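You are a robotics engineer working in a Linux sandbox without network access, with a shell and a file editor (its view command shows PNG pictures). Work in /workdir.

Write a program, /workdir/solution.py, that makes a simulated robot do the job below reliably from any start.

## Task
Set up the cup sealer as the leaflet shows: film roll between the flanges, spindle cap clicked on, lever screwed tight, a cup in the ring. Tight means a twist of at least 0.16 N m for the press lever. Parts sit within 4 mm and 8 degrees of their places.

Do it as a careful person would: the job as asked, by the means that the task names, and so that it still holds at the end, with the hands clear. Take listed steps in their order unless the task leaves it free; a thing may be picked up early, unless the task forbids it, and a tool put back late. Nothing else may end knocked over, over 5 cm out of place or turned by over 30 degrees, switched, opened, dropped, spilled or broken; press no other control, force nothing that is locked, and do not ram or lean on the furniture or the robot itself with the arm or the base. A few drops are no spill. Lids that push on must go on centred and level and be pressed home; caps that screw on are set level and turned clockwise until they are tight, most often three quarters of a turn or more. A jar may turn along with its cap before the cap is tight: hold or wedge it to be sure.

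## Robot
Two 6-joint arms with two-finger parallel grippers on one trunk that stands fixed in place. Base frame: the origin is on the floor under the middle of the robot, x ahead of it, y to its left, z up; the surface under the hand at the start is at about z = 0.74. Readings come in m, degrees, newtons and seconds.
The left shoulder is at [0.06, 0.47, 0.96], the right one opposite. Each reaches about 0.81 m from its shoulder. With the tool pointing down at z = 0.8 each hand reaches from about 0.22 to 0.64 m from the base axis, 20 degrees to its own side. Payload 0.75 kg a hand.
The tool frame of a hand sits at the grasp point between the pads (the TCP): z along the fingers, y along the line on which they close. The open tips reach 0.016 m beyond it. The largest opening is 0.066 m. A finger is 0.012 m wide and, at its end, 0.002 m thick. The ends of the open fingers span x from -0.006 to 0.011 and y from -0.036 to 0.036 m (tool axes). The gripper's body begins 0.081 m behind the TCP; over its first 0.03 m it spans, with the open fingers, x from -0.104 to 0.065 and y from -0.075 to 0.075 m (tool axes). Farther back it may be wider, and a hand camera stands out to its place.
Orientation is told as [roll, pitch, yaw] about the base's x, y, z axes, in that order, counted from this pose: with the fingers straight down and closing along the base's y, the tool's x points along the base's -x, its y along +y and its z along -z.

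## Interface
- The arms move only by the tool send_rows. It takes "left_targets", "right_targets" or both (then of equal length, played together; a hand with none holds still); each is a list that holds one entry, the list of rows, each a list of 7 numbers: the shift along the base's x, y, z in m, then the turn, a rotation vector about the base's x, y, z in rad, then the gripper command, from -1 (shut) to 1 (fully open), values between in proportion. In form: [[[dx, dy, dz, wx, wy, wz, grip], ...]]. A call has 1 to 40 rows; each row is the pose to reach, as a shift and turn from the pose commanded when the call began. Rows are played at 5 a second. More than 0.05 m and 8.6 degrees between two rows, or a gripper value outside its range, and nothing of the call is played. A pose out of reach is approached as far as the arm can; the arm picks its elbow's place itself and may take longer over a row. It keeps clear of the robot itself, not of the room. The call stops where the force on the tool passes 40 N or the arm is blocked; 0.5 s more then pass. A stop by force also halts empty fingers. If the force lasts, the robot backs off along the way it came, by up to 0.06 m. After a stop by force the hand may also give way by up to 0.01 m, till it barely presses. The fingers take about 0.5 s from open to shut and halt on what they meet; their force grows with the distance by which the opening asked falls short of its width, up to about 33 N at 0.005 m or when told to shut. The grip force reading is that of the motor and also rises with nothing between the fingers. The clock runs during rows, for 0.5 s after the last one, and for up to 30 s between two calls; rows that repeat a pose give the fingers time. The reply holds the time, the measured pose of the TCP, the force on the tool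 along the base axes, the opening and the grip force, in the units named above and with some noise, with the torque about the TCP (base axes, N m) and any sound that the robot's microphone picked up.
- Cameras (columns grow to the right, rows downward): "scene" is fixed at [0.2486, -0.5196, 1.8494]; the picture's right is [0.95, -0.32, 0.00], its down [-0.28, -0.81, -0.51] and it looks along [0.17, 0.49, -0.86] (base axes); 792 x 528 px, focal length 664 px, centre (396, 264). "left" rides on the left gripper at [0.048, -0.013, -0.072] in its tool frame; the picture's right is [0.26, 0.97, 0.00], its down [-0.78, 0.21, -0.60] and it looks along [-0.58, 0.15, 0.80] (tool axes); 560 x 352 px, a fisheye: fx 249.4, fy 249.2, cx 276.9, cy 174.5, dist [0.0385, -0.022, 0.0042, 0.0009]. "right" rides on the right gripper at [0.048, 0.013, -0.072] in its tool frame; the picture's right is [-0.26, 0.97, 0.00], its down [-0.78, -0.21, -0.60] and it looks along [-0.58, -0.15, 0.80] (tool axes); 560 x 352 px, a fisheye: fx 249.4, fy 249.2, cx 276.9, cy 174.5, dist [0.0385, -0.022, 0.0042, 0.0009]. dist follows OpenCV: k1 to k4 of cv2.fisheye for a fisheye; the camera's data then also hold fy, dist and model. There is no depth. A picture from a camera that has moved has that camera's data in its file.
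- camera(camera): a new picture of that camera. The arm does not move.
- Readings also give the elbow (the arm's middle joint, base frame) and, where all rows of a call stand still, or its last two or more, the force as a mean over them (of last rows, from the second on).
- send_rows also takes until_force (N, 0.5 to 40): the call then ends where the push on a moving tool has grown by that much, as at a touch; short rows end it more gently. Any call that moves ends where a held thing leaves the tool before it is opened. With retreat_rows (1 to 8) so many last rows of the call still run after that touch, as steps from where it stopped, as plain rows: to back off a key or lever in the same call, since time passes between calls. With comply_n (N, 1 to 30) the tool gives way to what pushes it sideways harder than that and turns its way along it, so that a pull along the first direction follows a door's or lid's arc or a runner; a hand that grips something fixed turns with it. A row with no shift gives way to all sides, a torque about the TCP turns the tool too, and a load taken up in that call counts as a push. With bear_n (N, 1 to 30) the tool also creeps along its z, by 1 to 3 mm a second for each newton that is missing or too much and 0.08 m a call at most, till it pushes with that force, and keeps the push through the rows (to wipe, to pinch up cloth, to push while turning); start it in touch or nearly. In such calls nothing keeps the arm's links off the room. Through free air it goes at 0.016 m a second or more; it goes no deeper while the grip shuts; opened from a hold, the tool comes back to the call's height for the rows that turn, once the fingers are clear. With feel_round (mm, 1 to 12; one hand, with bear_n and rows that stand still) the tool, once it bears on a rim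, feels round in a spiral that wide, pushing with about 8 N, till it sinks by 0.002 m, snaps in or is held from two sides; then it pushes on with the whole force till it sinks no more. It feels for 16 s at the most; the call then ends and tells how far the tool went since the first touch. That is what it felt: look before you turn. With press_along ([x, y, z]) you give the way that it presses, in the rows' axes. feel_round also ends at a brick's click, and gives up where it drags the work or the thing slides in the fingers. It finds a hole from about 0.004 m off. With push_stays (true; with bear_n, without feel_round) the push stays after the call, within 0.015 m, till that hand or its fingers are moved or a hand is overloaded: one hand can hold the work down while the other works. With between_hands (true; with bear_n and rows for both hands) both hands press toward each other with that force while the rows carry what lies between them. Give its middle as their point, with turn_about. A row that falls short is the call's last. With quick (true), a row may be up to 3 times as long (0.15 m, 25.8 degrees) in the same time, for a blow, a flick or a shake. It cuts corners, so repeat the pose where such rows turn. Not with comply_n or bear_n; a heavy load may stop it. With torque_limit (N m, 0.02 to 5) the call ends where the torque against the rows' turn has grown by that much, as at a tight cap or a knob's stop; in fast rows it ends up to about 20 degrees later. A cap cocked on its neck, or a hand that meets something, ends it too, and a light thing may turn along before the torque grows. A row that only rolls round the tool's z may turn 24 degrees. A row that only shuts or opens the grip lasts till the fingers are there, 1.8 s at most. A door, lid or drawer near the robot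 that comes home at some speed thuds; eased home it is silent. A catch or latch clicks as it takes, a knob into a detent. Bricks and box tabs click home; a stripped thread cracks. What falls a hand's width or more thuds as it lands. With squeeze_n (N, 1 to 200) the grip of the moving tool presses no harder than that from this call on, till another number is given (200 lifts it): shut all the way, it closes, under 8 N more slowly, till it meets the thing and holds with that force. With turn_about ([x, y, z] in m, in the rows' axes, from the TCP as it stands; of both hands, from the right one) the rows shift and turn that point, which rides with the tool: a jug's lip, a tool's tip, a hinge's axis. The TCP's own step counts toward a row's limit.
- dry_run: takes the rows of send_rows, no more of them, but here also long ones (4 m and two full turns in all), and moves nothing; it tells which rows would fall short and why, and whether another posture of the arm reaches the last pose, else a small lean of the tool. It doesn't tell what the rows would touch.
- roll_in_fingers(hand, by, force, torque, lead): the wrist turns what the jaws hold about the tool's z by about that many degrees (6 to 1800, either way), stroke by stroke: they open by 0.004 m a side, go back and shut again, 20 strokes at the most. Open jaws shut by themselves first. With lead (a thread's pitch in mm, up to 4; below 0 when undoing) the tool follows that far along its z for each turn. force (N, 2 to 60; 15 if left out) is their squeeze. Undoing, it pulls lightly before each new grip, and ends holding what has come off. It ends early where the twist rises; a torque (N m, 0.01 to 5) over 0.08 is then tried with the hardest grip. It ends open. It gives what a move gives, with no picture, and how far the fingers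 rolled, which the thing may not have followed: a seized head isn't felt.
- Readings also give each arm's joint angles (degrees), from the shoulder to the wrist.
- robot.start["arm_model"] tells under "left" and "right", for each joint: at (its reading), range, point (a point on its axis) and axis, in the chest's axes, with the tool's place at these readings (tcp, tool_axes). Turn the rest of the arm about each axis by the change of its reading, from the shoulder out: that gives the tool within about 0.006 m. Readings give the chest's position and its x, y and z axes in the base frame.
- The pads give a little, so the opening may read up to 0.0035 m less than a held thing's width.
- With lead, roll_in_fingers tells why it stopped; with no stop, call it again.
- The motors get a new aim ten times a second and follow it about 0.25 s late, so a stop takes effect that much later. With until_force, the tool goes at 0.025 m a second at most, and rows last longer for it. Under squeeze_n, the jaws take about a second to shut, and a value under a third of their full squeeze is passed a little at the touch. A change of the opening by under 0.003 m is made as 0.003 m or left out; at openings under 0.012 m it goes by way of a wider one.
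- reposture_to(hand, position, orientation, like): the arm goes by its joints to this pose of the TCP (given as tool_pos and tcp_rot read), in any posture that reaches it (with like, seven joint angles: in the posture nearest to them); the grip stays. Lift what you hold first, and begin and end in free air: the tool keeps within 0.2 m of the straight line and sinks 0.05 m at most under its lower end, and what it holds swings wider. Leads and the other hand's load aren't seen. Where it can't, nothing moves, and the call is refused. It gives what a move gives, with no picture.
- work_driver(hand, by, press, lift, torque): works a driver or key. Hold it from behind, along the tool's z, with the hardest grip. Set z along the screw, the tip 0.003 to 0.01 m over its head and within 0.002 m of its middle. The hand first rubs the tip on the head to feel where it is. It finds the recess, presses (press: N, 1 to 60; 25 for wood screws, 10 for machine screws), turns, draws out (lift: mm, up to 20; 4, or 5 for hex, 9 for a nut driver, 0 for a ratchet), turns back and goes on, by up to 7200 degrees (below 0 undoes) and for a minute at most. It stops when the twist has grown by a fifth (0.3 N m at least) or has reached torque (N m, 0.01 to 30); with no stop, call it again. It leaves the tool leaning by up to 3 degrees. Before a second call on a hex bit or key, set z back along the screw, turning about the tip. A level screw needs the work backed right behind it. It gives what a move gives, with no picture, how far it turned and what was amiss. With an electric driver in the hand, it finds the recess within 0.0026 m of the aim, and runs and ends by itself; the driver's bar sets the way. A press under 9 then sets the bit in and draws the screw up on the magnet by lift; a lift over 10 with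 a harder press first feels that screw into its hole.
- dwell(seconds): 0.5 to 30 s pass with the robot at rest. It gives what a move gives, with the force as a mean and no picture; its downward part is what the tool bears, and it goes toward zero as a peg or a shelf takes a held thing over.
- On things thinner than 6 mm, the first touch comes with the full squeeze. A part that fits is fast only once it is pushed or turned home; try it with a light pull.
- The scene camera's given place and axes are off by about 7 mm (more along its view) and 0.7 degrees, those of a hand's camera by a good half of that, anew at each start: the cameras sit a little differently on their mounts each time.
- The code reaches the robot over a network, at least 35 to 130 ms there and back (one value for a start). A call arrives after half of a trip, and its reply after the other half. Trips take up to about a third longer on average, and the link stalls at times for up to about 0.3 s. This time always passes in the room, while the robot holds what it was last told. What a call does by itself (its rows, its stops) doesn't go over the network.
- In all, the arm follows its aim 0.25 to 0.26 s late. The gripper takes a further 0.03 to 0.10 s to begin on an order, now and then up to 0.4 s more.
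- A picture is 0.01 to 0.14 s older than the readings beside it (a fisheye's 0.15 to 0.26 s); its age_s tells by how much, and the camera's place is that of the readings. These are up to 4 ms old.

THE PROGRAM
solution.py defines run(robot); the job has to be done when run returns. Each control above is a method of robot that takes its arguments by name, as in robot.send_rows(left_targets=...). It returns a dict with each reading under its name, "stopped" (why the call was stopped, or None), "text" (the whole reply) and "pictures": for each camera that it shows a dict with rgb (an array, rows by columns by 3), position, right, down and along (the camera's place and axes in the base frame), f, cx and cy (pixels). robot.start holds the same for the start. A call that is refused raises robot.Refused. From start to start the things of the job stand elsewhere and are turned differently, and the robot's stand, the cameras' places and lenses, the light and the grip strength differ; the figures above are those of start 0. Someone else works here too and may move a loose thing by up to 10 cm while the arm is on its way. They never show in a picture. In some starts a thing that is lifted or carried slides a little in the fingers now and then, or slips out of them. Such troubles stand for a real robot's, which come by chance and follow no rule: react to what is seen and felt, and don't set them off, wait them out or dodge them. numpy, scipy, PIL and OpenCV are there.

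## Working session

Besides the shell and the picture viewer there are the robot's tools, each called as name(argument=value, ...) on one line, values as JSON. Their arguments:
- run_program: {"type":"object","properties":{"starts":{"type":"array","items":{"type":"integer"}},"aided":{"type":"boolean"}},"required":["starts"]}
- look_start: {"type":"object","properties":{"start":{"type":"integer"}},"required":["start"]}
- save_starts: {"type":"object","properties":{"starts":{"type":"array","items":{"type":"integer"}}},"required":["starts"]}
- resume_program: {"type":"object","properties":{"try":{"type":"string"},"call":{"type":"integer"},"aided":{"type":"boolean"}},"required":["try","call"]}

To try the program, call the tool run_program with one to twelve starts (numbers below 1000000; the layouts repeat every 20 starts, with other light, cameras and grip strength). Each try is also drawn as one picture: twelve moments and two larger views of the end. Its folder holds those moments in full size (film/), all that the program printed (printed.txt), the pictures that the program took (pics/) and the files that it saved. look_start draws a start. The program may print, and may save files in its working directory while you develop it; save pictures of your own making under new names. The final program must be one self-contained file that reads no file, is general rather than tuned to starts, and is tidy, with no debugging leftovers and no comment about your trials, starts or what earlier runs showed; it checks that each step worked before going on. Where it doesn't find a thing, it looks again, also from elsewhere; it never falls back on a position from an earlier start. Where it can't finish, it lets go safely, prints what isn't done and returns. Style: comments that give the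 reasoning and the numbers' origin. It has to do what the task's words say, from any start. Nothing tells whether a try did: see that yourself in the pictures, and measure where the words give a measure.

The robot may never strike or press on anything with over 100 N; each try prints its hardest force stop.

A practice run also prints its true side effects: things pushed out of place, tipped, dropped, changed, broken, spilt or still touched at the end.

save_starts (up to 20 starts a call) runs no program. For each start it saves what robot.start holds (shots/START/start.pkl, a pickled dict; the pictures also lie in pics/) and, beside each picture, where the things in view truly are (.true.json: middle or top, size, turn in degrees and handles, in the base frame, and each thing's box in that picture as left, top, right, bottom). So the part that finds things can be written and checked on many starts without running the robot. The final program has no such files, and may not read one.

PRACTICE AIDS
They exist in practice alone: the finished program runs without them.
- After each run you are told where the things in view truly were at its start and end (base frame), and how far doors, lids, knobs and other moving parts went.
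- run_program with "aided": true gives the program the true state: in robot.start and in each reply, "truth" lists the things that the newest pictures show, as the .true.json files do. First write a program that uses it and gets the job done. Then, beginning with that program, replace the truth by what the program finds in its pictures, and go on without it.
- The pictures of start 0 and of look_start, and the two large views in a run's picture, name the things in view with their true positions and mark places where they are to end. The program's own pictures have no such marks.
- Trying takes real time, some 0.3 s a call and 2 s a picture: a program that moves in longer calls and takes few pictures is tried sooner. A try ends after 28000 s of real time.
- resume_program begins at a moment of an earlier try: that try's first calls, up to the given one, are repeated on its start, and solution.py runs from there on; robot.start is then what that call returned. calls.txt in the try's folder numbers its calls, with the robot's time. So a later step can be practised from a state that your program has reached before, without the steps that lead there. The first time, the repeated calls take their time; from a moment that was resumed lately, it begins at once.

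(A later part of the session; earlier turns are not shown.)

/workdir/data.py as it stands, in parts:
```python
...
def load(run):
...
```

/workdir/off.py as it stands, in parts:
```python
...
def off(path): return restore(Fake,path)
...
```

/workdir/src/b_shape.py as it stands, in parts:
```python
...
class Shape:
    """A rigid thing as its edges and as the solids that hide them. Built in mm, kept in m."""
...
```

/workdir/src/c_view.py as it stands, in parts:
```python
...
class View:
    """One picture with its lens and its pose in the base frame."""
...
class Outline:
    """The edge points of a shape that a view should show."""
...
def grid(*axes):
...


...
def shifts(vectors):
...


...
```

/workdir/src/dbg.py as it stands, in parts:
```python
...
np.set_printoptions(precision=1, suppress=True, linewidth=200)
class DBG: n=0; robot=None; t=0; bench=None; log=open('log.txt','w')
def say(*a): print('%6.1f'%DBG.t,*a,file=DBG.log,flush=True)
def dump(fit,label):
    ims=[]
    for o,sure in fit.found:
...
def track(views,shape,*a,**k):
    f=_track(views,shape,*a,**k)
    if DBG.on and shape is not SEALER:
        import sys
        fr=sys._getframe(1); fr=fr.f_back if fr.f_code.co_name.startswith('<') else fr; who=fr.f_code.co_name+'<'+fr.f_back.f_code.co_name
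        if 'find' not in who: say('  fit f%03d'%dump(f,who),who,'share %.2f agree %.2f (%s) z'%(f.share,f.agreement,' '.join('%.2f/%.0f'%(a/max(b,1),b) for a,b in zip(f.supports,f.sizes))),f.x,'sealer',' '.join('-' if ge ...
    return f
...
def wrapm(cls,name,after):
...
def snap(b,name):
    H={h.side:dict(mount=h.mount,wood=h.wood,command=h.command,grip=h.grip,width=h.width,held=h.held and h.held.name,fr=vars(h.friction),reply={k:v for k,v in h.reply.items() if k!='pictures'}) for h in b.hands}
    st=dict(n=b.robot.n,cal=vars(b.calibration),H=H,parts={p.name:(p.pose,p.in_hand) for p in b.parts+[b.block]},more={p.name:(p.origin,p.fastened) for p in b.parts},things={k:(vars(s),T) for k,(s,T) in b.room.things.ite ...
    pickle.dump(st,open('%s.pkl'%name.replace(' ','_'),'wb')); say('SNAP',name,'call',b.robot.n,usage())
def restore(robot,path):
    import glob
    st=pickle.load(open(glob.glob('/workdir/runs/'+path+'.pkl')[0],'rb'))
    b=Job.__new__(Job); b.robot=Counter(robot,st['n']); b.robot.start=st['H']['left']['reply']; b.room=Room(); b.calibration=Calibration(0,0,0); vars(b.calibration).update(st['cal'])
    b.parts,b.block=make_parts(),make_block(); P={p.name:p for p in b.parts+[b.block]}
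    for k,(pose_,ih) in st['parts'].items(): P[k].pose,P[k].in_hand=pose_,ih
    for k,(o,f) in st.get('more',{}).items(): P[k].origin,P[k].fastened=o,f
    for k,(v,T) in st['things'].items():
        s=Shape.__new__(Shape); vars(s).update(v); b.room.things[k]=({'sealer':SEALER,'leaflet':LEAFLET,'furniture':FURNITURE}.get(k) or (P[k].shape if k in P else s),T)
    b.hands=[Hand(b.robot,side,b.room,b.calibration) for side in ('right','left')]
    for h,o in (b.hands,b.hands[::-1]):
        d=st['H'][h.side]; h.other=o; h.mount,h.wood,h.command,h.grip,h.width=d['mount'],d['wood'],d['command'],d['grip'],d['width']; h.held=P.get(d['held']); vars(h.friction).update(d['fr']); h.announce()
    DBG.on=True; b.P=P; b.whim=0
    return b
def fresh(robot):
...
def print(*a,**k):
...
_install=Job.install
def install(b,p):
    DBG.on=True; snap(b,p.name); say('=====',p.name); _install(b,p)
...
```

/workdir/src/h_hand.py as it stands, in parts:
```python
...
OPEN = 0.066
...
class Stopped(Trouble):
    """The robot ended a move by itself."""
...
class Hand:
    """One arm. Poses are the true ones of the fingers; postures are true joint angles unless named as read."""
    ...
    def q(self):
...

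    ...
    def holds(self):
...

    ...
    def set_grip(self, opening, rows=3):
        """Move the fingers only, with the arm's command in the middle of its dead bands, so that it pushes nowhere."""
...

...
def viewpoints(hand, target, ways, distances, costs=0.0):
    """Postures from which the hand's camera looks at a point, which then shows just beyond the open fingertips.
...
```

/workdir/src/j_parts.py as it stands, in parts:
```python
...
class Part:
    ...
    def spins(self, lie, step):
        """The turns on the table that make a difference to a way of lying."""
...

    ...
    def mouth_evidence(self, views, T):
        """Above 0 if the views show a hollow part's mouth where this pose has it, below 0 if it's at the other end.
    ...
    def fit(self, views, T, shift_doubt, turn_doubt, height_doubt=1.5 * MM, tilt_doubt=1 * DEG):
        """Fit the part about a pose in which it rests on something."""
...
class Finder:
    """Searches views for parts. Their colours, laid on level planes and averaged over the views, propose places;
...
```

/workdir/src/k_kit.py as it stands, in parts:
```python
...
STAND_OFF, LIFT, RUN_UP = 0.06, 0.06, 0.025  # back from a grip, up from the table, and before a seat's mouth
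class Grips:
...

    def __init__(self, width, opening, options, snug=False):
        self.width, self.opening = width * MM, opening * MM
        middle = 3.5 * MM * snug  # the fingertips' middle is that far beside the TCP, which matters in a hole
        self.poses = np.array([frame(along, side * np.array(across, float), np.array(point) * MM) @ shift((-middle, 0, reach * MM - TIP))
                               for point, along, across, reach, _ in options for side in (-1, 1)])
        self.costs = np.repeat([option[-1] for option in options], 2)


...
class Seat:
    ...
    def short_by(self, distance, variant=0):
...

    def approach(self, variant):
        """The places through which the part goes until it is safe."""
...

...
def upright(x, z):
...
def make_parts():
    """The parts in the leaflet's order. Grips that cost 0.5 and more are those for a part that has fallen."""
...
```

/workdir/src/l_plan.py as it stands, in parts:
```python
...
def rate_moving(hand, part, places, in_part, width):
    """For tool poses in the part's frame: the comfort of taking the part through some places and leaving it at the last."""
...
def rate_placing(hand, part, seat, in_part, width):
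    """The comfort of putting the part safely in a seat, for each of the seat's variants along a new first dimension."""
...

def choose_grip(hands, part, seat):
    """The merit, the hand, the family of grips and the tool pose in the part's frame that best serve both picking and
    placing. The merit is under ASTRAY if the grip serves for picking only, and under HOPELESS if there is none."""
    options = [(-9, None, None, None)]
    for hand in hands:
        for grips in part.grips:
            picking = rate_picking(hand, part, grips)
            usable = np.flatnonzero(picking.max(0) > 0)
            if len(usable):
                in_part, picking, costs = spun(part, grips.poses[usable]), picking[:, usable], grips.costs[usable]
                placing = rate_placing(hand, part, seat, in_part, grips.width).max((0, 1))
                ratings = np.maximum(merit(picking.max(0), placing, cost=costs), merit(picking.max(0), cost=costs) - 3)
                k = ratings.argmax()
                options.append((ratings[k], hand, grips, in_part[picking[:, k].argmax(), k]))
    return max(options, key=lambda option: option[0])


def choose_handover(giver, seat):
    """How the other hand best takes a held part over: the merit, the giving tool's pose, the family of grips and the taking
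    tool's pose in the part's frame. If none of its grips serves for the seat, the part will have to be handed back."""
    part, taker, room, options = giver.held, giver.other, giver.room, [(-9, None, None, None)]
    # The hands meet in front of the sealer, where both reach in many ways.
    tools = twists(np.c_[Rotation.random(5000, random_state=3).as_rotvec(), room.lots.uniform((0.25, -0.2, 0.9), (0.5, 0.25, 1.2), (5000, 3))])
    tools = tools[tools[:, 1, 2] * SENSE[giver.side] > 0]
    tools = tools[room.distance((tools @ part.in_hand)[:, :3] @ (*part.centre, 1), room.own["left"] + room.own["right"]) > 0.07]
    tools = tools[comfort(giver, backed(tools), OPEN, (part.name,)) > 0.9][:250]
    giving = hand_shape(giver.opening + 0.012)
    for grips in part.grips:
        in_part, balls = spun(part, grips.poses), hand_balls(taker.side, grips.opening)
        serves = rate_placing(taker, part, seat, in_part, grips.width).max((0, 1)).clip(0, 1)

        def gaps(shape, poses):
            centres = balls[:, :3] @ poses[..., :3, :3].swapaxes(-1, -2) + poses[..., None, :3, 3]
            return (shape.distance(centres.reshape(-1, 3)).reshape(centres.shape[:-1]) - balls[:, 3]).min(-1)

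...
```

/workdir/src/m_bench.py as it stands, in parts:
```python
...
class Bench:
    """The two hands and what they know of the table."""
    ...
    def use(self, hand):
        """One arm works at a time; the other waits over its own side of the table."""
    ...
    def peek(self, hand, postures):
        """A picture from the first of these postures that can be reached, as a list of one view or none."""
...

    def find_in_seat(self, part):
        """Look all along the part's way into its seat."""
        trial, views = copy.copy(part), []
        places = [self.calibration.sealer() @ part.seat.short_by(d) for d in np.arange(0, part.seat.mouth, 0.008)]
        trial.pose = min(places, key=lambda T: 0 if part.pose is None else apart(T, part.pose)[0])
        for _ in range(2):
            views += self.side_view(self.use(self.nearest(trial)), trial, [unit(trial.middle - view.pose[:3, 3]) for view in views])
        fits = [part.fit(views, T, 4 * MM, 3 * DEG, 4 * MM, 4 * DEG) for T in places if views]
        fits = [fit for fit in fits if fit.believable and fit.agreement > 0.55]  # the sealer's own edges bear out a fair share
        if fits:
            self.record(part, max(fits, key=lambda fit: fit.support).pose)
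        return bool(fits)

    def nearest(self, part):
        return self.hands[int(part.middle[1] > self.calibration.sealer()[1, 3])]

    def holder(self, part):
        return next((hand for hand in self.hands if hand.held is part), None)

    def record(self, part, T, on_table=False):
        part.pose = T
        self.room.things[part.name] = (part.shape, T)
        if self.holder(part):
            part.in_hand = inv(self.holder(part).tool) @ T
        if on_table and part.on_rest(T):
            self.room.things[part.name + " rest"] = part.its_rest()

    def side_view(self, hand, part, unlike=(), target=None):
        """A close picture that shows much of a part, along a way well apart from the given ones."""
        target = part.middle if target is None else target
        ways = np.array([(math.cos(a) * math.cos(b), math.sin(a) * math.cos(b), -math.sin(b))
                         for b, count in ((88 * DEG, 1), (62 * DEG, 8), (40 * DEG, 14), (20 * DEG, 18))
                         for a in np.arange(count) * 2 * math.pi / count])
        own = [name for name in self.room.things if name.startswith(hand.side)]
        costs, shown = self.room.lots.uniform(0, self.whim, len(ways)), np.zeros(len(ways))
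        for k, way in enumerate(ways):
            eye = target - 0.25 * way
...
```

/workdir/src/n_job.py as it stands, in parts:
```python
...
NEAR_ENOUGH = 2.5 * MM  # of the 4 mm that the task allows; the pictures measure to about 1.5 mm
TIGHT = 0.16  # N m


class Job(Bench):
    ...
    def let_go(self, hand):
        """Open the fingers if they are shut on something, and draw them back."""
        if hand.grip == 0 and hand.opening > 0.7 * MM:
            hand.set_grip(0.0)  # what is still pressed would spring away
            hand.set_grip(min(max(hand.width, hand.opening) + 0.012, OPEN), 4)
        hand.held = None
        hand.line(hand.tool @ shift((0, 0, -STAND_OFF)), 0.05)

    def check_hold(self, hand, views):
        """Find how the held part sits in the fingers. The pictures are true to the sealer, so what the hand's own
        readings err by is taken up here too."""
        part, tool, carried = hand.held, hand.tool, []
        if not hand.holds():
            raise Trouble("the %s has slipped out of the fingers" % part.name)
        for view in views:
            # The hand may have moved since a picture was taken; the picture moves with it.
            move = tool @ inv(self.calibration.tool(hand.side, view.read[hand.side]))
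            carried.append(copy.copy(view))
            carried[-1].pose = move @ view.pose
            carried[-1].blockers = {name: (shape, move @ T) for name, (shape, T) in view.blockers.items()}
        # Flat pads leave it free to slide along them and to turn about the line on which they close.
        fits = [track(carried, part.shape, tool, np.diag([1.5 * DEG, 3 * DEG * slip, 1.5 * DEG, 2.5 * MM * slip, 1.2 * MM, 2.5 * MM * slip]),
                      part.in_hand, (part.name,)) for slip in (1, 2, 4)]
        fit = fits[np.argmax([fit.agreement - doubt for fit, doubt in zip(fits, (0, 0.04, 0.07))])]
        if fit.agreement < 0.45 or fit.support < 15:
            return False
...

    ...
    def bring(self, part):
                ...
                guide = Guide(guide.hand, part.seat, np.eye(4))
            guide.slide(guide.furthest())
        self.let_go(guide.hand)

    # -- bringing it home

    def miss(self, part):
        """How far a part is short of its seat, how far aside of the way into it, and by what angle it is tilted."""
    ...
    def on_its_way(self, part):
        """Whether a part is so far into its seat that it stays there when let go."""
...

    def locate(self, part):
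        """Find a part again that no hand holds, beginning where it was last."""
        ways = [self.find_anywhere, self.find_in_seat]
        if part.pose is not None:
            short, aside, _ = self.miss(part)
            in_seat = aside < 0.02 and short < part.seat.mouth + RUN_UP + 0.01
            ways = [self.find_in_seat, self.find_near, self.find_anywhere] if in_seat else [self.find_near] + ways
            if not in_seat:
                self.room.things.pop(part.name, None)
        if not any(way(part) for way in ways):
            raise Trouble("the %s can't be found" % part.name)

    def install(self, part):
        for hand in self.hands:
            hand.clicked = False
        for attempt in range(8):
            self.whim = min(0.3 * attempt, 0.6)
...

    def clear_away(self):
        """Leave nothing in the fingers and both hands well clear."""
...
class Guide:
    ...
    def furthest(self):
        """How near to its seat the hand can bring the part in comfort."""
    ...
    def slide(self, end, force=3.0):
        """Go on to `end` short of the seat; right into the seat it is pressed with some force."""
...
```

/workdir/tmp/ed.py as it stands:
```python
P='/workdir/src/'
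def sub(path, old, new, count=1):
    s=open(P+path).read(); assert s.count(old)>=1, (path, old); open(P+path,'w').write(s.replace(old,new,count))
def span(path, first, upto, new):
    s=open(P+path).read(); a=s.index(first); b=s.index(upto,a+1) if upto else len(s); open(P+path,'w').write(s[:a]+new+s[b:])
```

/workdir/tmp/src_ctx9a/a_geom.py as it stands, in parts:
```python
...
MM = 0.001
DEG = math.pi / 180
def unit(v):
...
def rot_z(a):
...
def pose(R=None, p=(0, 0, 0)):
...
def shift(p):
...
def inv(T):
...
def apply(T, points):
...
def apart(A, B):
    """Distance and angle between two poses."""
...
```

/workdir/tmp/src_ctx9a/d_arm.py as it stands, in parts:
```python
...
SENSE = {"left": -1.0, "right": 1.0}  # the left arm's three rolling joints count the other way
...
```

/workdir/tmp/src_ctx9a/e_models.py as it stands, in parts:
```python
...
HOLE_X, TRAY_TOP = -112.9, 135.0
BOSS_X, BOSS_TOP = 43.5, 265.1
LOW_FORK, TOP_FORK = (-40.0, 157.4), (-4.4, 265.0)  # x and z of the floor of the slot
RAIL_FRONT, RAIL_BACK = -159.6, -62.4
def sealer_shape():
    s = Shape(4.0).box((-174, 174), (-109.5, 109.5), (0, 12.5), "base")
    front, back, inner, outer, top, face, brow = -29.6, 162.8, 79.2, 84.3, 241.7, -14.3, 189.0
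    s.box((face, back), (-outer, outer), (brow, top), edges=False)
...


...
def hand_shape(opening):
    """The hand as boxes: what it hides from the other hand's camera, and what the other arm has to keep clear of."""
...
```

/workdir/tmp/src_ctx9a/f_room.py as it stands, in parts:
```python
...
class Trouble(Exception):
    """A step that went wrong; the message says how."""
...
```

```bash
cd /workdir && grep -v "check_hold<check" runs/038_start0/log.txt | cut -c1-200
```

```text
 188.1   TEXT heard: thud | stopped in row 1 (right hand): the held thing left the tool; the commanded pose is now the measured one
 191.1   line r err [ 0.9  1.2 -6.3] F [-0.8 -1.  -1.6] q [ 63.  31.  71. -85.  62.  97.]
 198.0   travel r [ 49.  21.  66. -14.  51.  33.] err [-0.2 -0.2 -0.3  0.3  0.1 -0.1]
 205.4   travel r [  39.   24.   57.    1.   52. -111.] err [ 0.  -0.  -0.1 -0.2  0.3  0.1]
 214.9   travel r [  47.   26.   67.  -16.   63. -157.] err [-0.   0.2 -0.  -0.  -0.4 -0.1]
 221.1   travel r [  71.   25.   78.  -48.   49. -148.] err [-0.  -0.3  0.5  0.2 -0.2 -0.2]
 226.7   travel r [  51.   25.   87.  -60.   40. -120.] err [ 0.1  0.   0.  -0.2  0.1  0.2]
 226.7 found [561.6 -40.1 762.1] [ 0.  0. -1.]
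 226.7 SNAP inner flange call 53 wall 135 cpu 9 rss 148 MB send_rows 18 reposture_to 0 camera 3
 226.7 ===== inner flange
 226.7 choose inner flange -2.79 right 2 p [16.3 22.5 -8.4] z [ 0.4 -0.3  0.9]
 234.6   travel r [  39.   44.   72.   -6.   33. -127.] err [ 0.  -0.3  0.1  0.5  0.  -0.5]
 234.6   fit f001 fit<close_fit share 0.81 agree 0.81 (0.81/155) z [-0.5  1.1 -0.  -0.2 -0.5 -0.5] sealer 0.76/165
 234.6 choose inner flange -2.80 right 2 p [16.3 22.5 -8.4] z [ 0.4 -0.3  0.9]
 241.6   travel r [38. 46. 70.  0. 34. -2.] err [-0.1  0.1 -0.4 -0.4  0.1  0.6]
 241.6   fit f002 fit<close_fit share 0.75 agree 0.75 (0.81/155 0.69/160) z [ 0.1  0.4 -0.   0.   0.  -0.1] sealer 0.76/165 -
 244.2   line r err [-0.2 -0.5  0.8] F [-0.7 -0.8  0. ] q [38. 53. 63.  2. 35. -4.]
 244.2   settle 0.4 [-0.2 -0.5  0.8]
 244.2   fit f003 fit<close_fit share 0.74 agree 0.74 (0.81/155 0.69/159 0.73/150) z [ 0.1  0.  -0.   0.   0.  -0.1] sealer 0.76/165 - -
 247.1   line r err [1.3 0.9 1.9] F [3.4 2.7 0.4] q [38. 58. 56.  1. 36. -3.]
 248.5   settle 0.6 [0.1 0.5 0.2]
 250.2   grip 33.3 force 33.2
 253.5   line r err [-0.7  0.9 -3.5] F [ 5.4  5.  -1.8] q [38. 53. 55.  1. 42. -3.]
 253.5   HOLD True turn [ 0.4 -1.4 -0.4] shift [ 0.4 -0.3 -0.5]
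 262.3   travel r [  24.   60.   51.  126.   76. -100.] err [ 0.  -0.7  0.4 -0.2  0.   0. ]
 271.2   travel l [47. 21. 72.  1. 30. 53.] err [-0.1 -0.3 -0.   0.3  0.3 -0.4]
 277.0   travel l [ 44.  28.  53.   6.  44. 154.] err [ 0.1 -0.1  0.2 -0.3 -0.2  0.4]
 284.7   travel l [ -0. -24.  96.  -0. 108.  -0.] err [ 0.   0.  -0.2 -0.1 -0.   0.1]
 284.7   HOLD True turn [-0.2 -1.2  0. ] shift [ 0.2 -0.2 -0.5]
 287.7   line r err [-0.2  0.8 -0.2] F [ 6.5  3.9 -1. ] q [ 26.  62.  47. 126.  73. -98.]
 287.7   settle 0.3 [-0.2  0.8 -0.2]
 290.7   line r err [ 1.1 -5.4 -1.1] F [-16.9 -16.2  -3.9] q [ 27.  64.  42. 125.  72. -96.]
 298.5   wiggle 0.002 2.0 [-0.9  1.8 -2.2] F [12.   4.7  0.4]
 298.5  enter True depth 7.7
 299.9   TEXT stopped in row 5 (right hand): the force on the tool passed its limit at 40 N (the readings are from after the stop); the commanded pose is now the measured one
 303.7   TEXT stopped in row 16 (right hand): the force on the tool passed its limit at 40 N (the readings are from after the stop); the commanded pose is now the measured one
 305.6   TEXT stopped in row 7 (right hand): the force on the tool passed its limit at 40 N (the readings are from after the stop); the commanded pose is now the measured one
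 305.6  slide to 163.6: short 176.3
 306.8   grip 32.6 force 30.3
 308.1   grip 44.5 force 0.2
 311.1   line r err [  1.5   0.7 -12.8] F [ 2.9  2.1 -3.1] q [  22.   61.   55.  125.   80. -102.]
 319.1   travel r [ 31.  26.  58.  27.  55. -93.] err [ 0.  -0.2 -0.7 -0.2  0.6  0.5]
 319.1   fit f010 fit<measure share 0.10 agree 0.10 (0.05/176 0.15/182) z [-1.4 -0.2  0.4 -1.9  0.3 -0.3] sealer - 0.72/209
 326.8   travel r [  47.   25.   56.  -21.   49. -152.] err [ 0.   0.1 -0.2  0.2  0.   0.3]
 326.8   fit f011 fit<measure share 0.15 agree 0.15 (0.14/144 0.18/207 0.12/166) z [-0.5 -0.  -2.1 -1.4 -2.   1. ] sealer - 0.72/209 0.67/354
 336.9   travel r [ 49.  22.  64. -14.  52.  33.] err [-0.  -0.3  0.5  0.3 -0.1 -0.2]
 336.9   fit f012 fit<measure share 0.17 agree 0.17 (0.16/141 0.15/206 0.20/166 0.18/168) z [-1.  -0.1 -1.8 -1.3 -2.5  1. ] sealer - 0.72/209 0.67/354 0.72/149
 336.9 PRINT inner flange: the inner flange isn't seen where it was put | measure<g<finish<install
 342.5   travel r [ 40.  19.  69.   2.  45. -56.] err [-0.1  0.1 -0.2  0.3 -0.2 -0.3]
 349.8   travel r [ 56.  25.  62. -32.  51.  81.] err [ 0.  -0.1  0.1 -0.1  0.1  0.2]
 360.4   travel r [ 42.  25.  69.   1.  58. 164.] err [ 0.   0.2 -0.2 -0.3  0.2  0.2]
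 365.2   travel r [ 59.  25.  69.  -2.  53. 116.] err [-0.2 -0.3  0.3 -0.2 -0.1  0. ]
 371.6   travel r [ 35.  35.  57.   4.  51. 138.] err [ 0.2 -0.1  0.2 -0.3 -0.3  0.3]
 371.6 choose inner flange -2.30 right 1 p [-2.8 -4.8 23.5] z [ 0.3  0.4 -0.9]
 379.3   travel r [38. 47. 62. 15. 46. 71.] err [-0.1 -0.  -0.2  0.   0.3 -0. ]
 379.3   fit f013 fit<close_fit share 0.77 agree 0.77 (0.77/232) z [ 0.7  0.1  0.  -0.  -0.   0.8] sealer 0.75/87
 379.3 choose inner flange -2.27 right 1 p [-2.8 -4.8 23.5] z [ 0.3  0.4 -0.9]
 387.4   travel r [ 31.  46.  76.  47.  31. -63.] err [ 0.   0.1  0.1  0.2  0.1 -0.4]
 387.4   fit f014 fit<close_fit share 0.72 agree 0.72 (0.77/236 0.67/207) z [ 0.1  0.1  0.  -0.1 -0.   0.5] sealer 0.75/87 0.66/81
 389.8   line r err [ 0.9 -0.2  3.4] F [-5.1 -2.1  0.2] q [ 32.  52.  68.  44.  31. -59.]
 391.2   settle 0.9 [-0.  -1.3  2. ]
 391.2   fit f015 fit<close_fit share 0.71 agree 0.71 (0.77/236 0.67/207 0.68/230) z [ 0.  -0.  -0.   0.   0.  -0.1] sealer 0.75/87 0.66/81 0.72/62
 394.1   line r err [-0.6  1.1  1.4] F [-7.4 -4.8  0.5] q [ 33.  58.  62.  43.  31. -57.]
 395.5   settle 0.9 [0.3 0.2 0.9]
 397.3   grip 36.2 force 33.1
 400.4   line r err [ 0.5 -0.3 -0.4] F [ 0.2 -0.6 -1. ] q [ 33.  51.  62.  37.  35. -50.]
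 400.4   HOLD True turn [-0.7  5.8  0.5] shift [ 0.1 -0.2  7.1]
 400.4 handover inner flange 2.19 from right at [ 292.9  -91.4 1185. ] [0.8 0.6 0. ] family 0 p [15.7 43.2  2. ] z [-0.3 -0.9  0. ]
 420.6   travel r [  72.  -16.  123. -118.   37.    0.] err [ 0.   0.6 -0.3  0.5 -0.1 -0.2]
 428.7   travel l [ 59.  14.  49.  15.  65. 163.] err [-0.   0.5 -0.6  0.2  0.3  0.1]
 428.7   HOLD True turn [ 0.6 -6.1 -0.6] shift [2.  0.8 1.2]
 440.5   travel l [ 49.  23. 110. 149.  87.   7.] err [-0.1 -0.4  0.3 -0.2 -0.3  0. ]
 440.5   fit f022 fit<close_fit share 0.79 agree 0.79 (0.78/148 0.79/132) z [-0.1  0.1  0.3  0.4  0.  -0.3] sealer 0.74/247 -
 442.9   line l err [ 0.1  0.9 -1.5] F [-1.2  0.9  0.1] q [ 52.  24. 104. 151.  80.   8.]
 442.9   settle 0.8 [ 0.1  0.9 -1.5]
 442.9   fit f023 fit<close_fit share 0.79 agree 0.79 (0.78/148 0.80/132 0.79/156) z [-0.   0.   0.   0.   0.  -0.1] sealer 0.74/247 - -
 445.8   line l err [ 0.1  0.1 -1.7] F [-2.3  3.1 -0.4] q [ 54.  25.  99. 152.  76.   9.]
 447.2   settle 0.3 [ 0.2  0.2 -0.2]
 448.9   grip 3.2 force 33.8
 450.1   grip 35.5 force 32.8
 451.6   grip 48.6 force 0.1
 454.4   line r err [ 0.2 -0.8 -0.2] F [-1.2  3.   1.1] q [  81.  -25.  131. -110.   44.   -7.]
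 454.4   HOLD True turn [-0.1  0.1 -0. ] shift [0.1 0.  1. ]
 462.7   travel r [  0. -24.  96.   0. 108.   0.] err [-0.   0.7 -0.  -0.3  0.2 -0.2]
 479.2   travel l [ 64.  55.  40. -93.  64.  96.] err [ 0.2 -0.  -0.9  0.6  0.3 -0.9]
 485.7   travel r [ 28.  23.  63.  29.  56. -96.] err [ 0.1 -0.6  0.2 -0.3 -0.3  0.2]
 493.8   travel r [40. 13. 54. 13. 79. 41.] err [-0.1 -0.1  0.   0.1  0.2 -0. ]
 499.9   travel r [  0. -24.  96.   0. 108.   0.] err [-0.1 -0.3 -0.2  0.1  0.1 -0. ]
 499.9   HOLD True turn [ 0.2 -0.4 -0.3] shift [-0.3  0.2 -0.8]
 502.8   line l err [-0.2 -3.  -9.2] F [ 2.8 -7.1 -1.4] q [ 63.  51.  50. -96.  63. 101.]
 508.7   settle 1.2 [ 0.4 -0.8 -1.6]
 511.7   line l err [-4.9 -8.4 -7.3] F [ 0.8 -4.6 -2.7] q [ 63.  47.  58. -98.  63. 105.]
 519.5   wiggle 0.002 2.0 [1.1 3.4 0.8] F [-0.5 -4.3 -0.2]
 519.5  enter True depth 9.8
 522.0   line l err [-0.9 -0.9 -0. ] F [-0.6 -0.5 -0.9] q [ 61.  42.  65. -99.  63. 109.]
 522.0  slide to 156.0: short 157.0
 523.1   grip 3.2 force 33.2
 524.5   grip 16.0 force 0.1
 527.3   line l err [ 0.8  0.1 -8. ] F [ 0.9 -1.4 -1.9] q [ 67.  37.  75. -99.  69. 113.]
 535.7   travel l [ 40.  21.  65.  12.  39. 147.] err [-0.2 -0.6  0.4  0.2 -0.2 -0.1]
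 535.7   fit f030 fit<measure share 0.82 agree 0.82 (0.82/91 0.82/137) z [-0.  -0.   0.1 -0.1 -0.3 -0.7] sealer 0.66/197 0.67/131
 535.7 MEASURE inner flange short 157.8 aside 1.1 tilt 0.2
 535.7 slide inner flange 1.11 to 0 left 0 p [ 0. 40.  2.] z [-0. -1.  0.]
 548.9   travel l [ 65.  34.  60. -70.  65.  85.] err [ 0.1  0.2 -0.4 -0.2  0.   0.1]
 548.9   fit f031 fit<close_fit share 0.82 agree 0.82 (0.82/91 0.82/137 0.82/114) z [-0.1 -0.  -0.  -0.  -0.   0.1] sealer 0.66/197 0.67/131 0.74/213
 551.4   line l err [-1.4 -0.2 -0.8] F [ 1.4 -2.  -0.1] q [ 62.  38.  55. -70.  63.  83.]
 551.4   settle 1.3 [-1.4 -0.2 -0.8]
 551.4   fit f032 fit<close_fit share 0.81 agree 0.81 (0.82/91 0.82/137 0.82/114 0.79/134) z [-0.  -0.  -0.  -0.  -0.   0.1] sealer 0.66/197 0.67/131 0.74/213 0.72/192
 554.4   line l err [0.4 0.6 2.9] F [-0.3  0.3 -0.2] q [ 59.  41.  50. -69.  61.  81.]
 555.8   settle 0.6 [-0.4  0.2  0.4]
 557.8   grip 3.2 force 33.1
 563.5   line l err [-0.9  0.1  0.1] F [-3.4 -2.8 -0.2] q [ 48.  14.  95. -81.  46.  99.]
 563.5  slide to 0.0: short -0.3
 564.7   grip 3.2 force 33.1
 566.1   grip 16.0 force 0.1
 568.8   line l err [ 0.6 -0.3 -2.6] F [ 2.3 -1.7 -0.5] q [ 55.   7. 102. -79.  52.  98.]
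 576.7   travel l [ 35.   5.  85. -11.  40. 153.] err [-0.1 -0.2  0.5  0.1 -0.2  0. ]
 576.7   fit f033 fit<measure share 0.75 agree 0.75 (0.78/82 0.72/109) z [ 0.1  0.   0.1  0.  -0.4 -0.3] sealer 0.75/142 0.73/297
 576.7 MEASURE inner flange short 1.0 aside 0.7 tilt 0.6
 576.7 SNAP end call 166 wall 427 cpu 47 rss 309 MB send_rows 251 reposture_to 2 camera 23
 584.8   travel l [ -0. -24.  96.  -0. 108.  -0.] err [ 0.4 -0.3 -0.4 -0.5  0.1  0.6]
```

View /workdir/runs/038_start0/film.png

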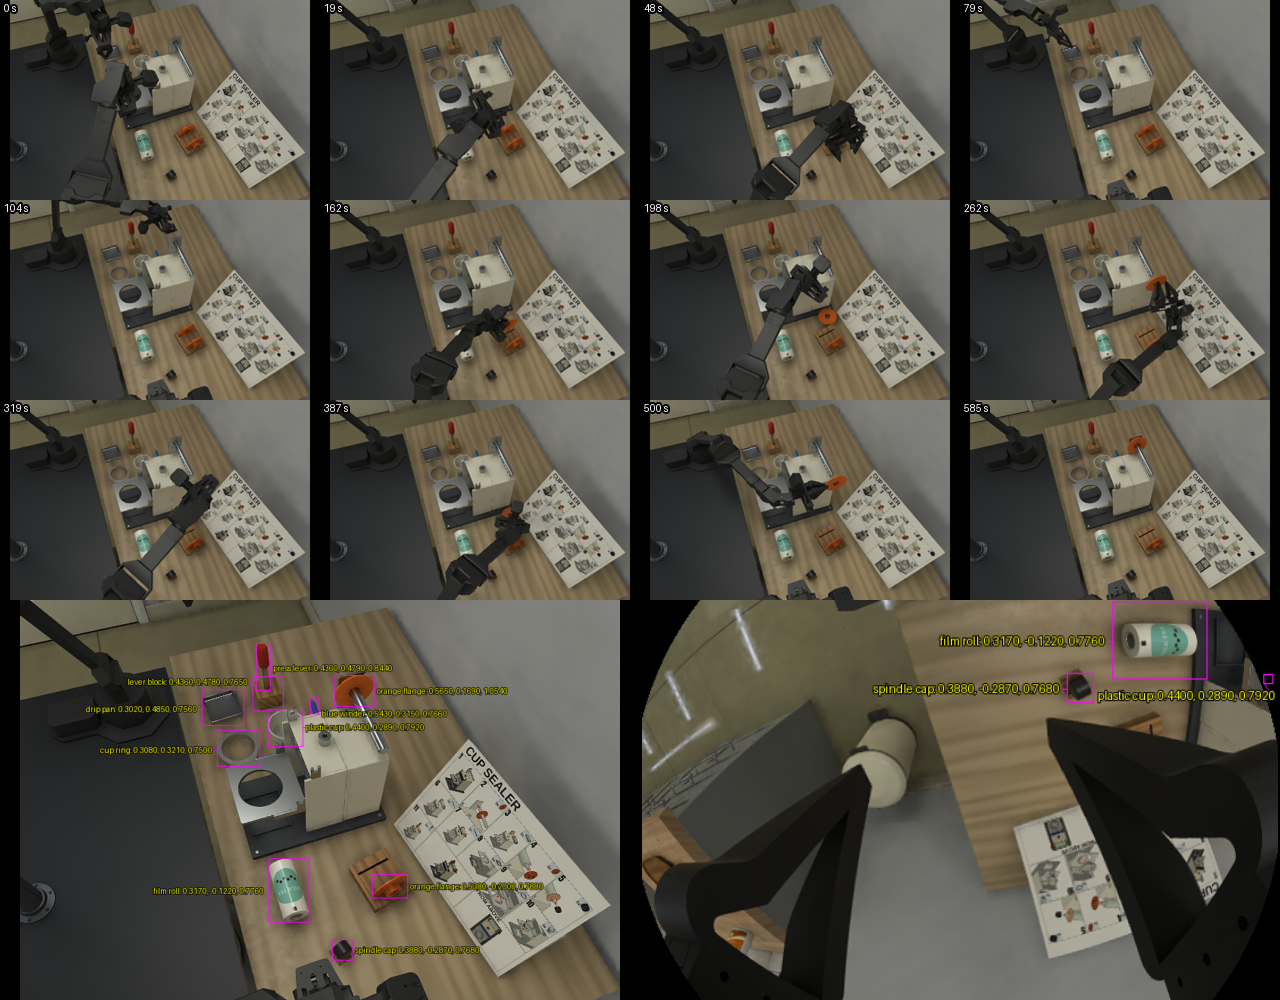

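```bash
cd /workdir && grep -n "width" src/[h-n]_*.py | grep -v "^src/k_kit\|^src/j_parts" | cut -c1-190
```

```text
src/h_hand.py:50:        self.held, self.width = None, 0.0  # the part in the fingers, and its width there
src/h_hand.py:108:    def at_width(self):
src/h_hand.py:109:        """Whether the fingers stand at the width that they should meet; the pads give by up to 3.5 mm."""
src/h_hand.py:110:        return max(self.width - 0.0045, 0.2 * self.width) < self.opening < self.width + 0.004
src/h_hand.py:113:        return self.held is not None and self.at_width()
src/l_plan.py:49:    return np.minimum(comfort(hand, backed(tools), grips.opening), comfort(hand, lifted, grips.width, (part.name,)))
src/l_plan.py:52:def rate_moving(hand, part, places, in_part, width):
src/l_plan.py:55:    return np.minimum(comfort(hand, runs, width, (part.name,)), comfort(hand, backed(runs[..., -1, :, :]), width + 0.008, (part.name,)))
src/l_plan.py:58:def rate_placing(hand, part, seat, in_part, width):
src/l_plan.py:60:    return np.array([np.minimum(rate_moving(hand, part, hand.calibration.sealer() @ seat.approach(variant), in_part, width), worth)
src/l_plan.py:74:                placing = rate_placing(hand, part, seat, in_part, grips.width).max((0, 1))
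src/l_plan.py:93:        serves = rate_placing(taker, part, seat, in_part, grips.width).max((0, 1)).clip(0, 1)
src/l_plan.py:126:                moving = rate_moving(hand, part, places @ spin_of(part, inv(places[0]) @ part.pose), in_part, grips.width)
src/n_job.py:26:        hand.width = grips.width
src/n_job.py:27:        if not hand.at_width():
src/n_job.py:36:            hand.set_grip(min(max(hand.width, hand.opening) + 0.012, OPEN), 4)
src/n_job.py:105:            ratings = rate_placing(hand, part, seat, spun(part, inv(part.in_hand)[None]), hand.width)[..., 0]
src/n_job.py:236:            if opening == 0 and abs(hand.opening - grips.width) > 0.004:
src/n_job.py:240:            hand.set_grip(grips.width + 0.013, 2)
src/n_job.py:245:            idle, twists = np.mean([stroke(grips.width + 0.013) for _ in range(4)]), []
src/n_job.py:401:            if rate_moving(self.hand, self.part, places, inv(self.part.in_hand)[None], self.hand.width)[0] > 0.5:
```

```bash
cd /workdir && python3 - <<'E'
exec(open('/workdir/tmp/ed.py').read())
sub('h_hand.py','self.held, self.width = None, 0.0  # the part in the fingers, and its width there','self.held = self.grips = None  # the part in the fingers, and the family of the grip last taken')
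sub('h_hand.py','''        return max(self.width - 0.0045, 0.2 * self.width) < self.opening < self.width + 0.004
''','''        width = self.grips.width
        return max(width - 0.0045, 0.2 * width) < self.opening < width + 0.004
''')
span('l_plan.py','def rate_placing(','def choose_grip(','''def rate_placing(hand, part, seat, in_part, grips):
    """The comfort of putting the part safely in a seat, for each of the seat's variants along a new first dimension."""
    worths = np.full(len(seat.worths), -1) if grips.in_bore and seat.play else seat.worths  # no room for the spindle
    return np.array([np.minimum(rate_moving(hand, part, hand.calibration.sealer() @ seat.approach(variant), in_part, grips.width), worth)
                     for variant, worth in enumerate(worths)])


''')
sub('l_plan.py','rate_placing(hand, part, seat, in_part, grips.width)','rate_placing(hand, part, seat, in_part, grips)')
sub('l_plan.py','rate_placing(taker, part, seat, in_part, grips.width)','rate_placing(taker, part, seat, in_part, grips)')
sub('k_kit.py','''options, snug=False):
        self.width, self.opening = width * MM, opening * MM
        middle = 3.5 * MM * snug  # the fingertips' middle is that far beside the TCP, which matters in a hole''','''options, in_bore=False):
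        self.width, self.opening, self.in_bore = width * MM, opening * MM, in_bore
        middle = 3.5 * MM * in_bore  # a fingertip's middle is that far beside the TCP, which matters only where it's snug''')
sub('n_job.py','hand.width = grips.width','hand.grips = grips')
sub('n_job.py','''        if hand.grip == 0 and hand.opening > 0.7 * MM:''','''        if hand.grip == 0 and hand.opening > 0.7 * MM:''')
sub('n_job.py','min(max(hand.width, hand.opening) + 0.012, OPEN)','min(hand.opening + 0.013, OPEN)')
sub('n_job.py','inv(part.in_hand)[None]), hand.width)','inv(part.in_hand)[None]), hand.grips)')
sub('n_job.py','self.hand.width)[0]','self.hand.grips.width)[0]')
sub('n_job.py','''                if not hand.holds():
                    raise
            if self.short < end''','''                if attempt or not hand.holds():
                    raise
            if self.short < end''')
sub('n_job.py','''            guide.slide(guide.furthest())
        self.let_go(guide.hand)
''','''            guide.slide(guide.furthest())
        if not self.on_its_way(part):
            raise Trouble("the %s sticks before it is safe to let go" % part.name)
        self.let_go(guide.hand)
''')
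sub('l_plan.py','giving = hand_shape(giver.opening + 0.012)','giving = hand_shape(giver.opening + 0.013)')

span('m_bench.py','    def find_in_seat(','    def nearest(','''    def find_in_seat(self, part):
        """Look all along the part's way into its seat."""
        trial, views = copy.copy(part), []
        places = [self.calibration.sealer() @ part.seat.short_by(d) for d in np.arange(0, part.seat.mouth, 0.008)]
        trial.pose = min(places, key=lambda T: 0 if part.pose is None else apart(T, part.pose)[0])
        for _ in range(2):
            views += self.side_view(self.use(self.nearest(trial)), trial, [unit(trial.middle - view.pose[:3, 3]) for view in views])
        return self.adopt(part, views, places)

    def find_on_sealer(self, part):
        """Look on the tray and on the top. Both are as grey as some parts, so here the edges alone propose places."""
        sealer, places, views = self.calibration.sealer(), [], []
        for hand in self.hands:
            for target, way in (((-0.09, 0, 0.14), (0.5, 0.4, -0.8)), ((0.04, 0, 0.24), (0.4, 0.5, -0.8))):
                way = np.array(way) * (1, SENSE[hand.side], 1)
                views += self.peek(self.use(hand), viewpoints(hand, apply(sealer, target), [way], (0.3, 0.36)))
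        moves = shifts(grid(*[np.arange(-0.08, 0.081, 0.004)] * 2, [0]))
        for x, z in ((-100, TRAY_TOP), (50, BODY_TOP)):
            for lie in part.falls + part.lies[:part.rest is None]:
                found = []
                for spin in part.spins(lie, 6):
                    T = sealer @ upright(x, z) @ pose(rot_z(spin)) @ shift(-apply(lie, part.centre) * (1, 1, 0)) @ lie
                    scores = sum(Outline(view, part.shape, T, (part.name,)).scores(moves, 2, 60) for view in views)
                    found.append((scores.max(), moves[scores.argmax()] @ T))
                places += [T for _, T in sorted(found, key=lambda item: -item[0])[:3]]
        return self.adopt(part, views, places)

    def adopt(self, part, views, places):
        """Record the best fit near any of these places on the sealer, whose own edges bear out a fair share of any shape."""
        fits = [part.fit(views, T, *np.array([4 * MM, 3 * DEG, 3 * MM, 4 * DEG]) * doubt) for T in places if views for doubt in (1, 2.5)]
        fits = [fit for fit in fits if fit.believable and fit.agreement > 0.55]
        if fits:
            self.record(part, max(fits, key=lambda fit: fit.agreement).pose)
        return bool(fits)

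''')
sub('e_models.py','''BOSS_X, BOSS_TOP = 43.5, 265.1
''','''BOSS_X, BOSS_TOP, BODY_TOP = 43.5, 265.1, 241.7
''')
sub('e_models.py','79.2, 84.3, 241.7, -14.3','79.2, 84.3, BODY_TOP, -14.3')
span('n_job.py','    def locate(','    def install(','''    def locate(self, part):
        """Find a part again that no hand holds, beginning where it was last."""
        ways = [self.find_anywhere, self.find_in_seat, self.find_on_sealer]
        if part.pose is not None:
            short, aside, _ = self.miss(part)
            in_seat = aside < 0.035 and short < part.seat.mouth + RUN_UP + 0.01
            over_sealer = (np.abs(apply(inv(self.calibration.sealer()), part.middle)[:2]) < (0.18, 0.1)).all()
            first = [self.find_in_seat] * bool(in_seat) + [self.find_on_sealer] * bool(over_sealer) + [self.find_near]
            ways = first + [way for way in ways if way not in first]
            if not in_seat:
                self.room.things.pop(part.name, None)
        if not any(way(part) for way in ways):
            raise Trouble("the %s can't be found" % part.name)

''')
sub('dbg.py','grip=h.grip,width=h.width,','grip=h.grip,')
sub('dbg.py',"h.mount,h.wood,h.command,h.grip,h.width=d['mount'],d['wood'],d['command'],d['grip'],d['width']","h.mount,h.wood,h.command,h.grip=d['mount'],d['wood'],d['command'],d['grip']")
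sub('dbg.py',"if 'find' not in who: say(","if 'find' not in who and 'adopt' not in who and not (who.startswith('check_hold') and k.get('x',1) and DBG.skip()): say(")
sub('dbg.py',"class DBG: n=0;","class DBG:\n    c=0\n    def skip(): DBG.c+=1; return DBG.c%3!=1\n    n=0;")
open(P+'dbg.py','a').write('''
for _n in ('find_near','find_anywhere','find_in_seat','find_on_sealer'):
    wrapm(Bench,_n,lambda b,r,p,_n=_n: say('FIND',_n,p.name,r,*((p.middle*1000,p.pose[:3,2]*100) if r else ())))
_adopt=Bench.adopt
def adopt(b,part,views,places):
    seen=[]; f0=part.fit; part.fit=lambda *a: (seen.append(f0(*a)),seen[-1])[1]
    r=_adopt(b,part,views,places); del part.fit
    if seen:
        f=max(seen,key=lambda f:f.agreement*(f.support>30)); say('  adopt f%03d'%dump(f,'adopt'),len(seen),'best agree %.2f share %.2f colour %.2f support %.0f'%(f.agreement,f.share,f.colour,f.support),apply(f.pose,part.centre)*1000)
    return r
Bench.adopt=adopt
_find=Finder.find
def find(s,part,others,fallen):
    f=_find(s,part,others,fallen)
    if fallen and f: say('  finder f%03d'%dump(f,'finder'),'share %.2f colour %.2f score %.2f'%(f.share,f.colour,f.score))
    return f
Finder.find=find
''')
E
cat > src/drops.py <<'E'

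# ---- dev: drop every part once, at a random moment of its carry
VICTIMS=None
class Drop: left={}; lots=None
_follow=Hand.follow
def follow(h,path,push=None,ease=True):
    p=h.held
    if p is not None and push is None and Drop.left.get(p.name,-1)>=0:
        if Drop.left[p.name]<len(path):
            k=Drop.left.pop(p.name); _follow(h,path[:k+1],None,False)
            say('DROP',p.name,p.middle*1000); h.set_grip(min(OPEN,h.opening+.02),4); h.set_grip(0.0,4)
            if not h.holds(): raise Stopped('injected drop')
            return _follow(h,path[k:],push,ease)
        Drop.left[p.name]-=len(path)
    return _follow(h,path,push,ease)
Hand.follow=follow
def run(robot):
    b=fresh(robot); lots=np.random.default_rng(int(abs(robot.start['left_tool_pos'][0]*1e4)+abs(robot.start['right_tool_pos'][1]*1e8)))
    skip=()
    for p in b.parts:
        if p.name in skip: continue
        if VICTIMS is None or p.name in VICTIMS: Drop.left[p.name]=int(lots.integers(6,75))
        try: b.install(p); print('done:',p.name)
        except Trouble as t:
            print('FAILED',t); b.clear_away()
            if p in b.parts[:4]: skip=[q.name for q in b.parts[:4]]
            if p.name=='ring': skip=['cup']
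    b.clear_away()
E
python3 - <<'E'
exec(open('/workdir/tmp/ed.py').read())
sub('n_job.py','for attempt in range(8):','for attempt in range(ATTEMPTS):')
sub('n_job.py','TIGHT = 0.16  # N m\n','TIGHT = 0.16  # N m\nATTEMPTS = 8  # for each part\n')
sub('drops.py','VICTIMS=None','VICTIMS=None; ATTEMPTS=4')
E
./build.sh src/dbg.py src/drops.py; cat > tmp/t_cap.py <<'E'
exec(open('/workdir/off.py').read())
cap=make_parts()[3]
for f in sorted(glob.glob('/workdir/runs/036_start*/hold*.pkl')):
    H=pickle.load(open(f,'rb'))
    if H['name']!='cap': continue
    out=[]
    for d in H['views']:
        v=View.__new__(View); vars(v).update(d); v.rgb=cv2.imdecode(d['rgb'],1); v.usable=np.unpackbits(d['usable']).reshape(v.rgb.shape[:2])>0; v.pose=d['move']@v.pose
        v.blockers={}
        for k,(sv,T) in d['blockers'].items(): s=Shape.__new__(Shape); vars(s).update(sv); v.blockers[k]=(s,d['move']@T)
        T=H['tool']@H['after']; out.append(round(float(cap.mouth_evidence([v],T)),2))
    print(f,out)
E
python3 tmp/t_cap.py; python3 chk.py 2>&1 | tail -5; cat chk.py | head -30
```

```text
/workdir/runs/036_start27/hold04.pkl [0.33, 0.4, 0.0]
/workdir/runs/036_start29/hold04.pkl [0.34, 0.4, 0.4]
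/workdir/runs/036_start32/hold04.pkl [0.35, 0.4, 0.4]
/workdir/runs/036_start34/hold04.pkl [0.36, 0.4, 0.4]
/workdir/runs/036_start36/hold04.pkl [0.38, 0.4, 0.4]
/workdir/runs/036_start38/hold04.pkl [0.36, 0.4, 0.4]
/workdir/runs/036_start39/hold04.pkl [0.32, 0.4, 0.4]
exec(open('data.py').read())
P=pickle.load(open('tmp/poses.pkl','rb'))
for s in map(int,sys.argv[1:]):
    t=time.time(); st=pickle.load(open('shots/%d/start.pkl'%s,'rb')); sc=View(st['pictures']['scene']); pl,sh=find_sealer(sc); L=find_leaflet(sc)
    D,V,cal,room=load(run_of(s)); parts=find_all(V); o='%2d sealer %.0f leaf %.0f |'%(s,norm(pl[:2]-cal.x[:2])*1000,apart(L,D['leaflet'])[0]*1000)
    for p in parts:
        names=['inner flange','outer flange'] if 'flange' in p.name else [p.name]
        o+=' --' if p.f is None else ' %.0f'%(1000*min(norm(p.middle-apply(P[s][n],p.centre)) for n in names))
    print(o,'%.0fs'%(time.time()-t),flush=True)
```

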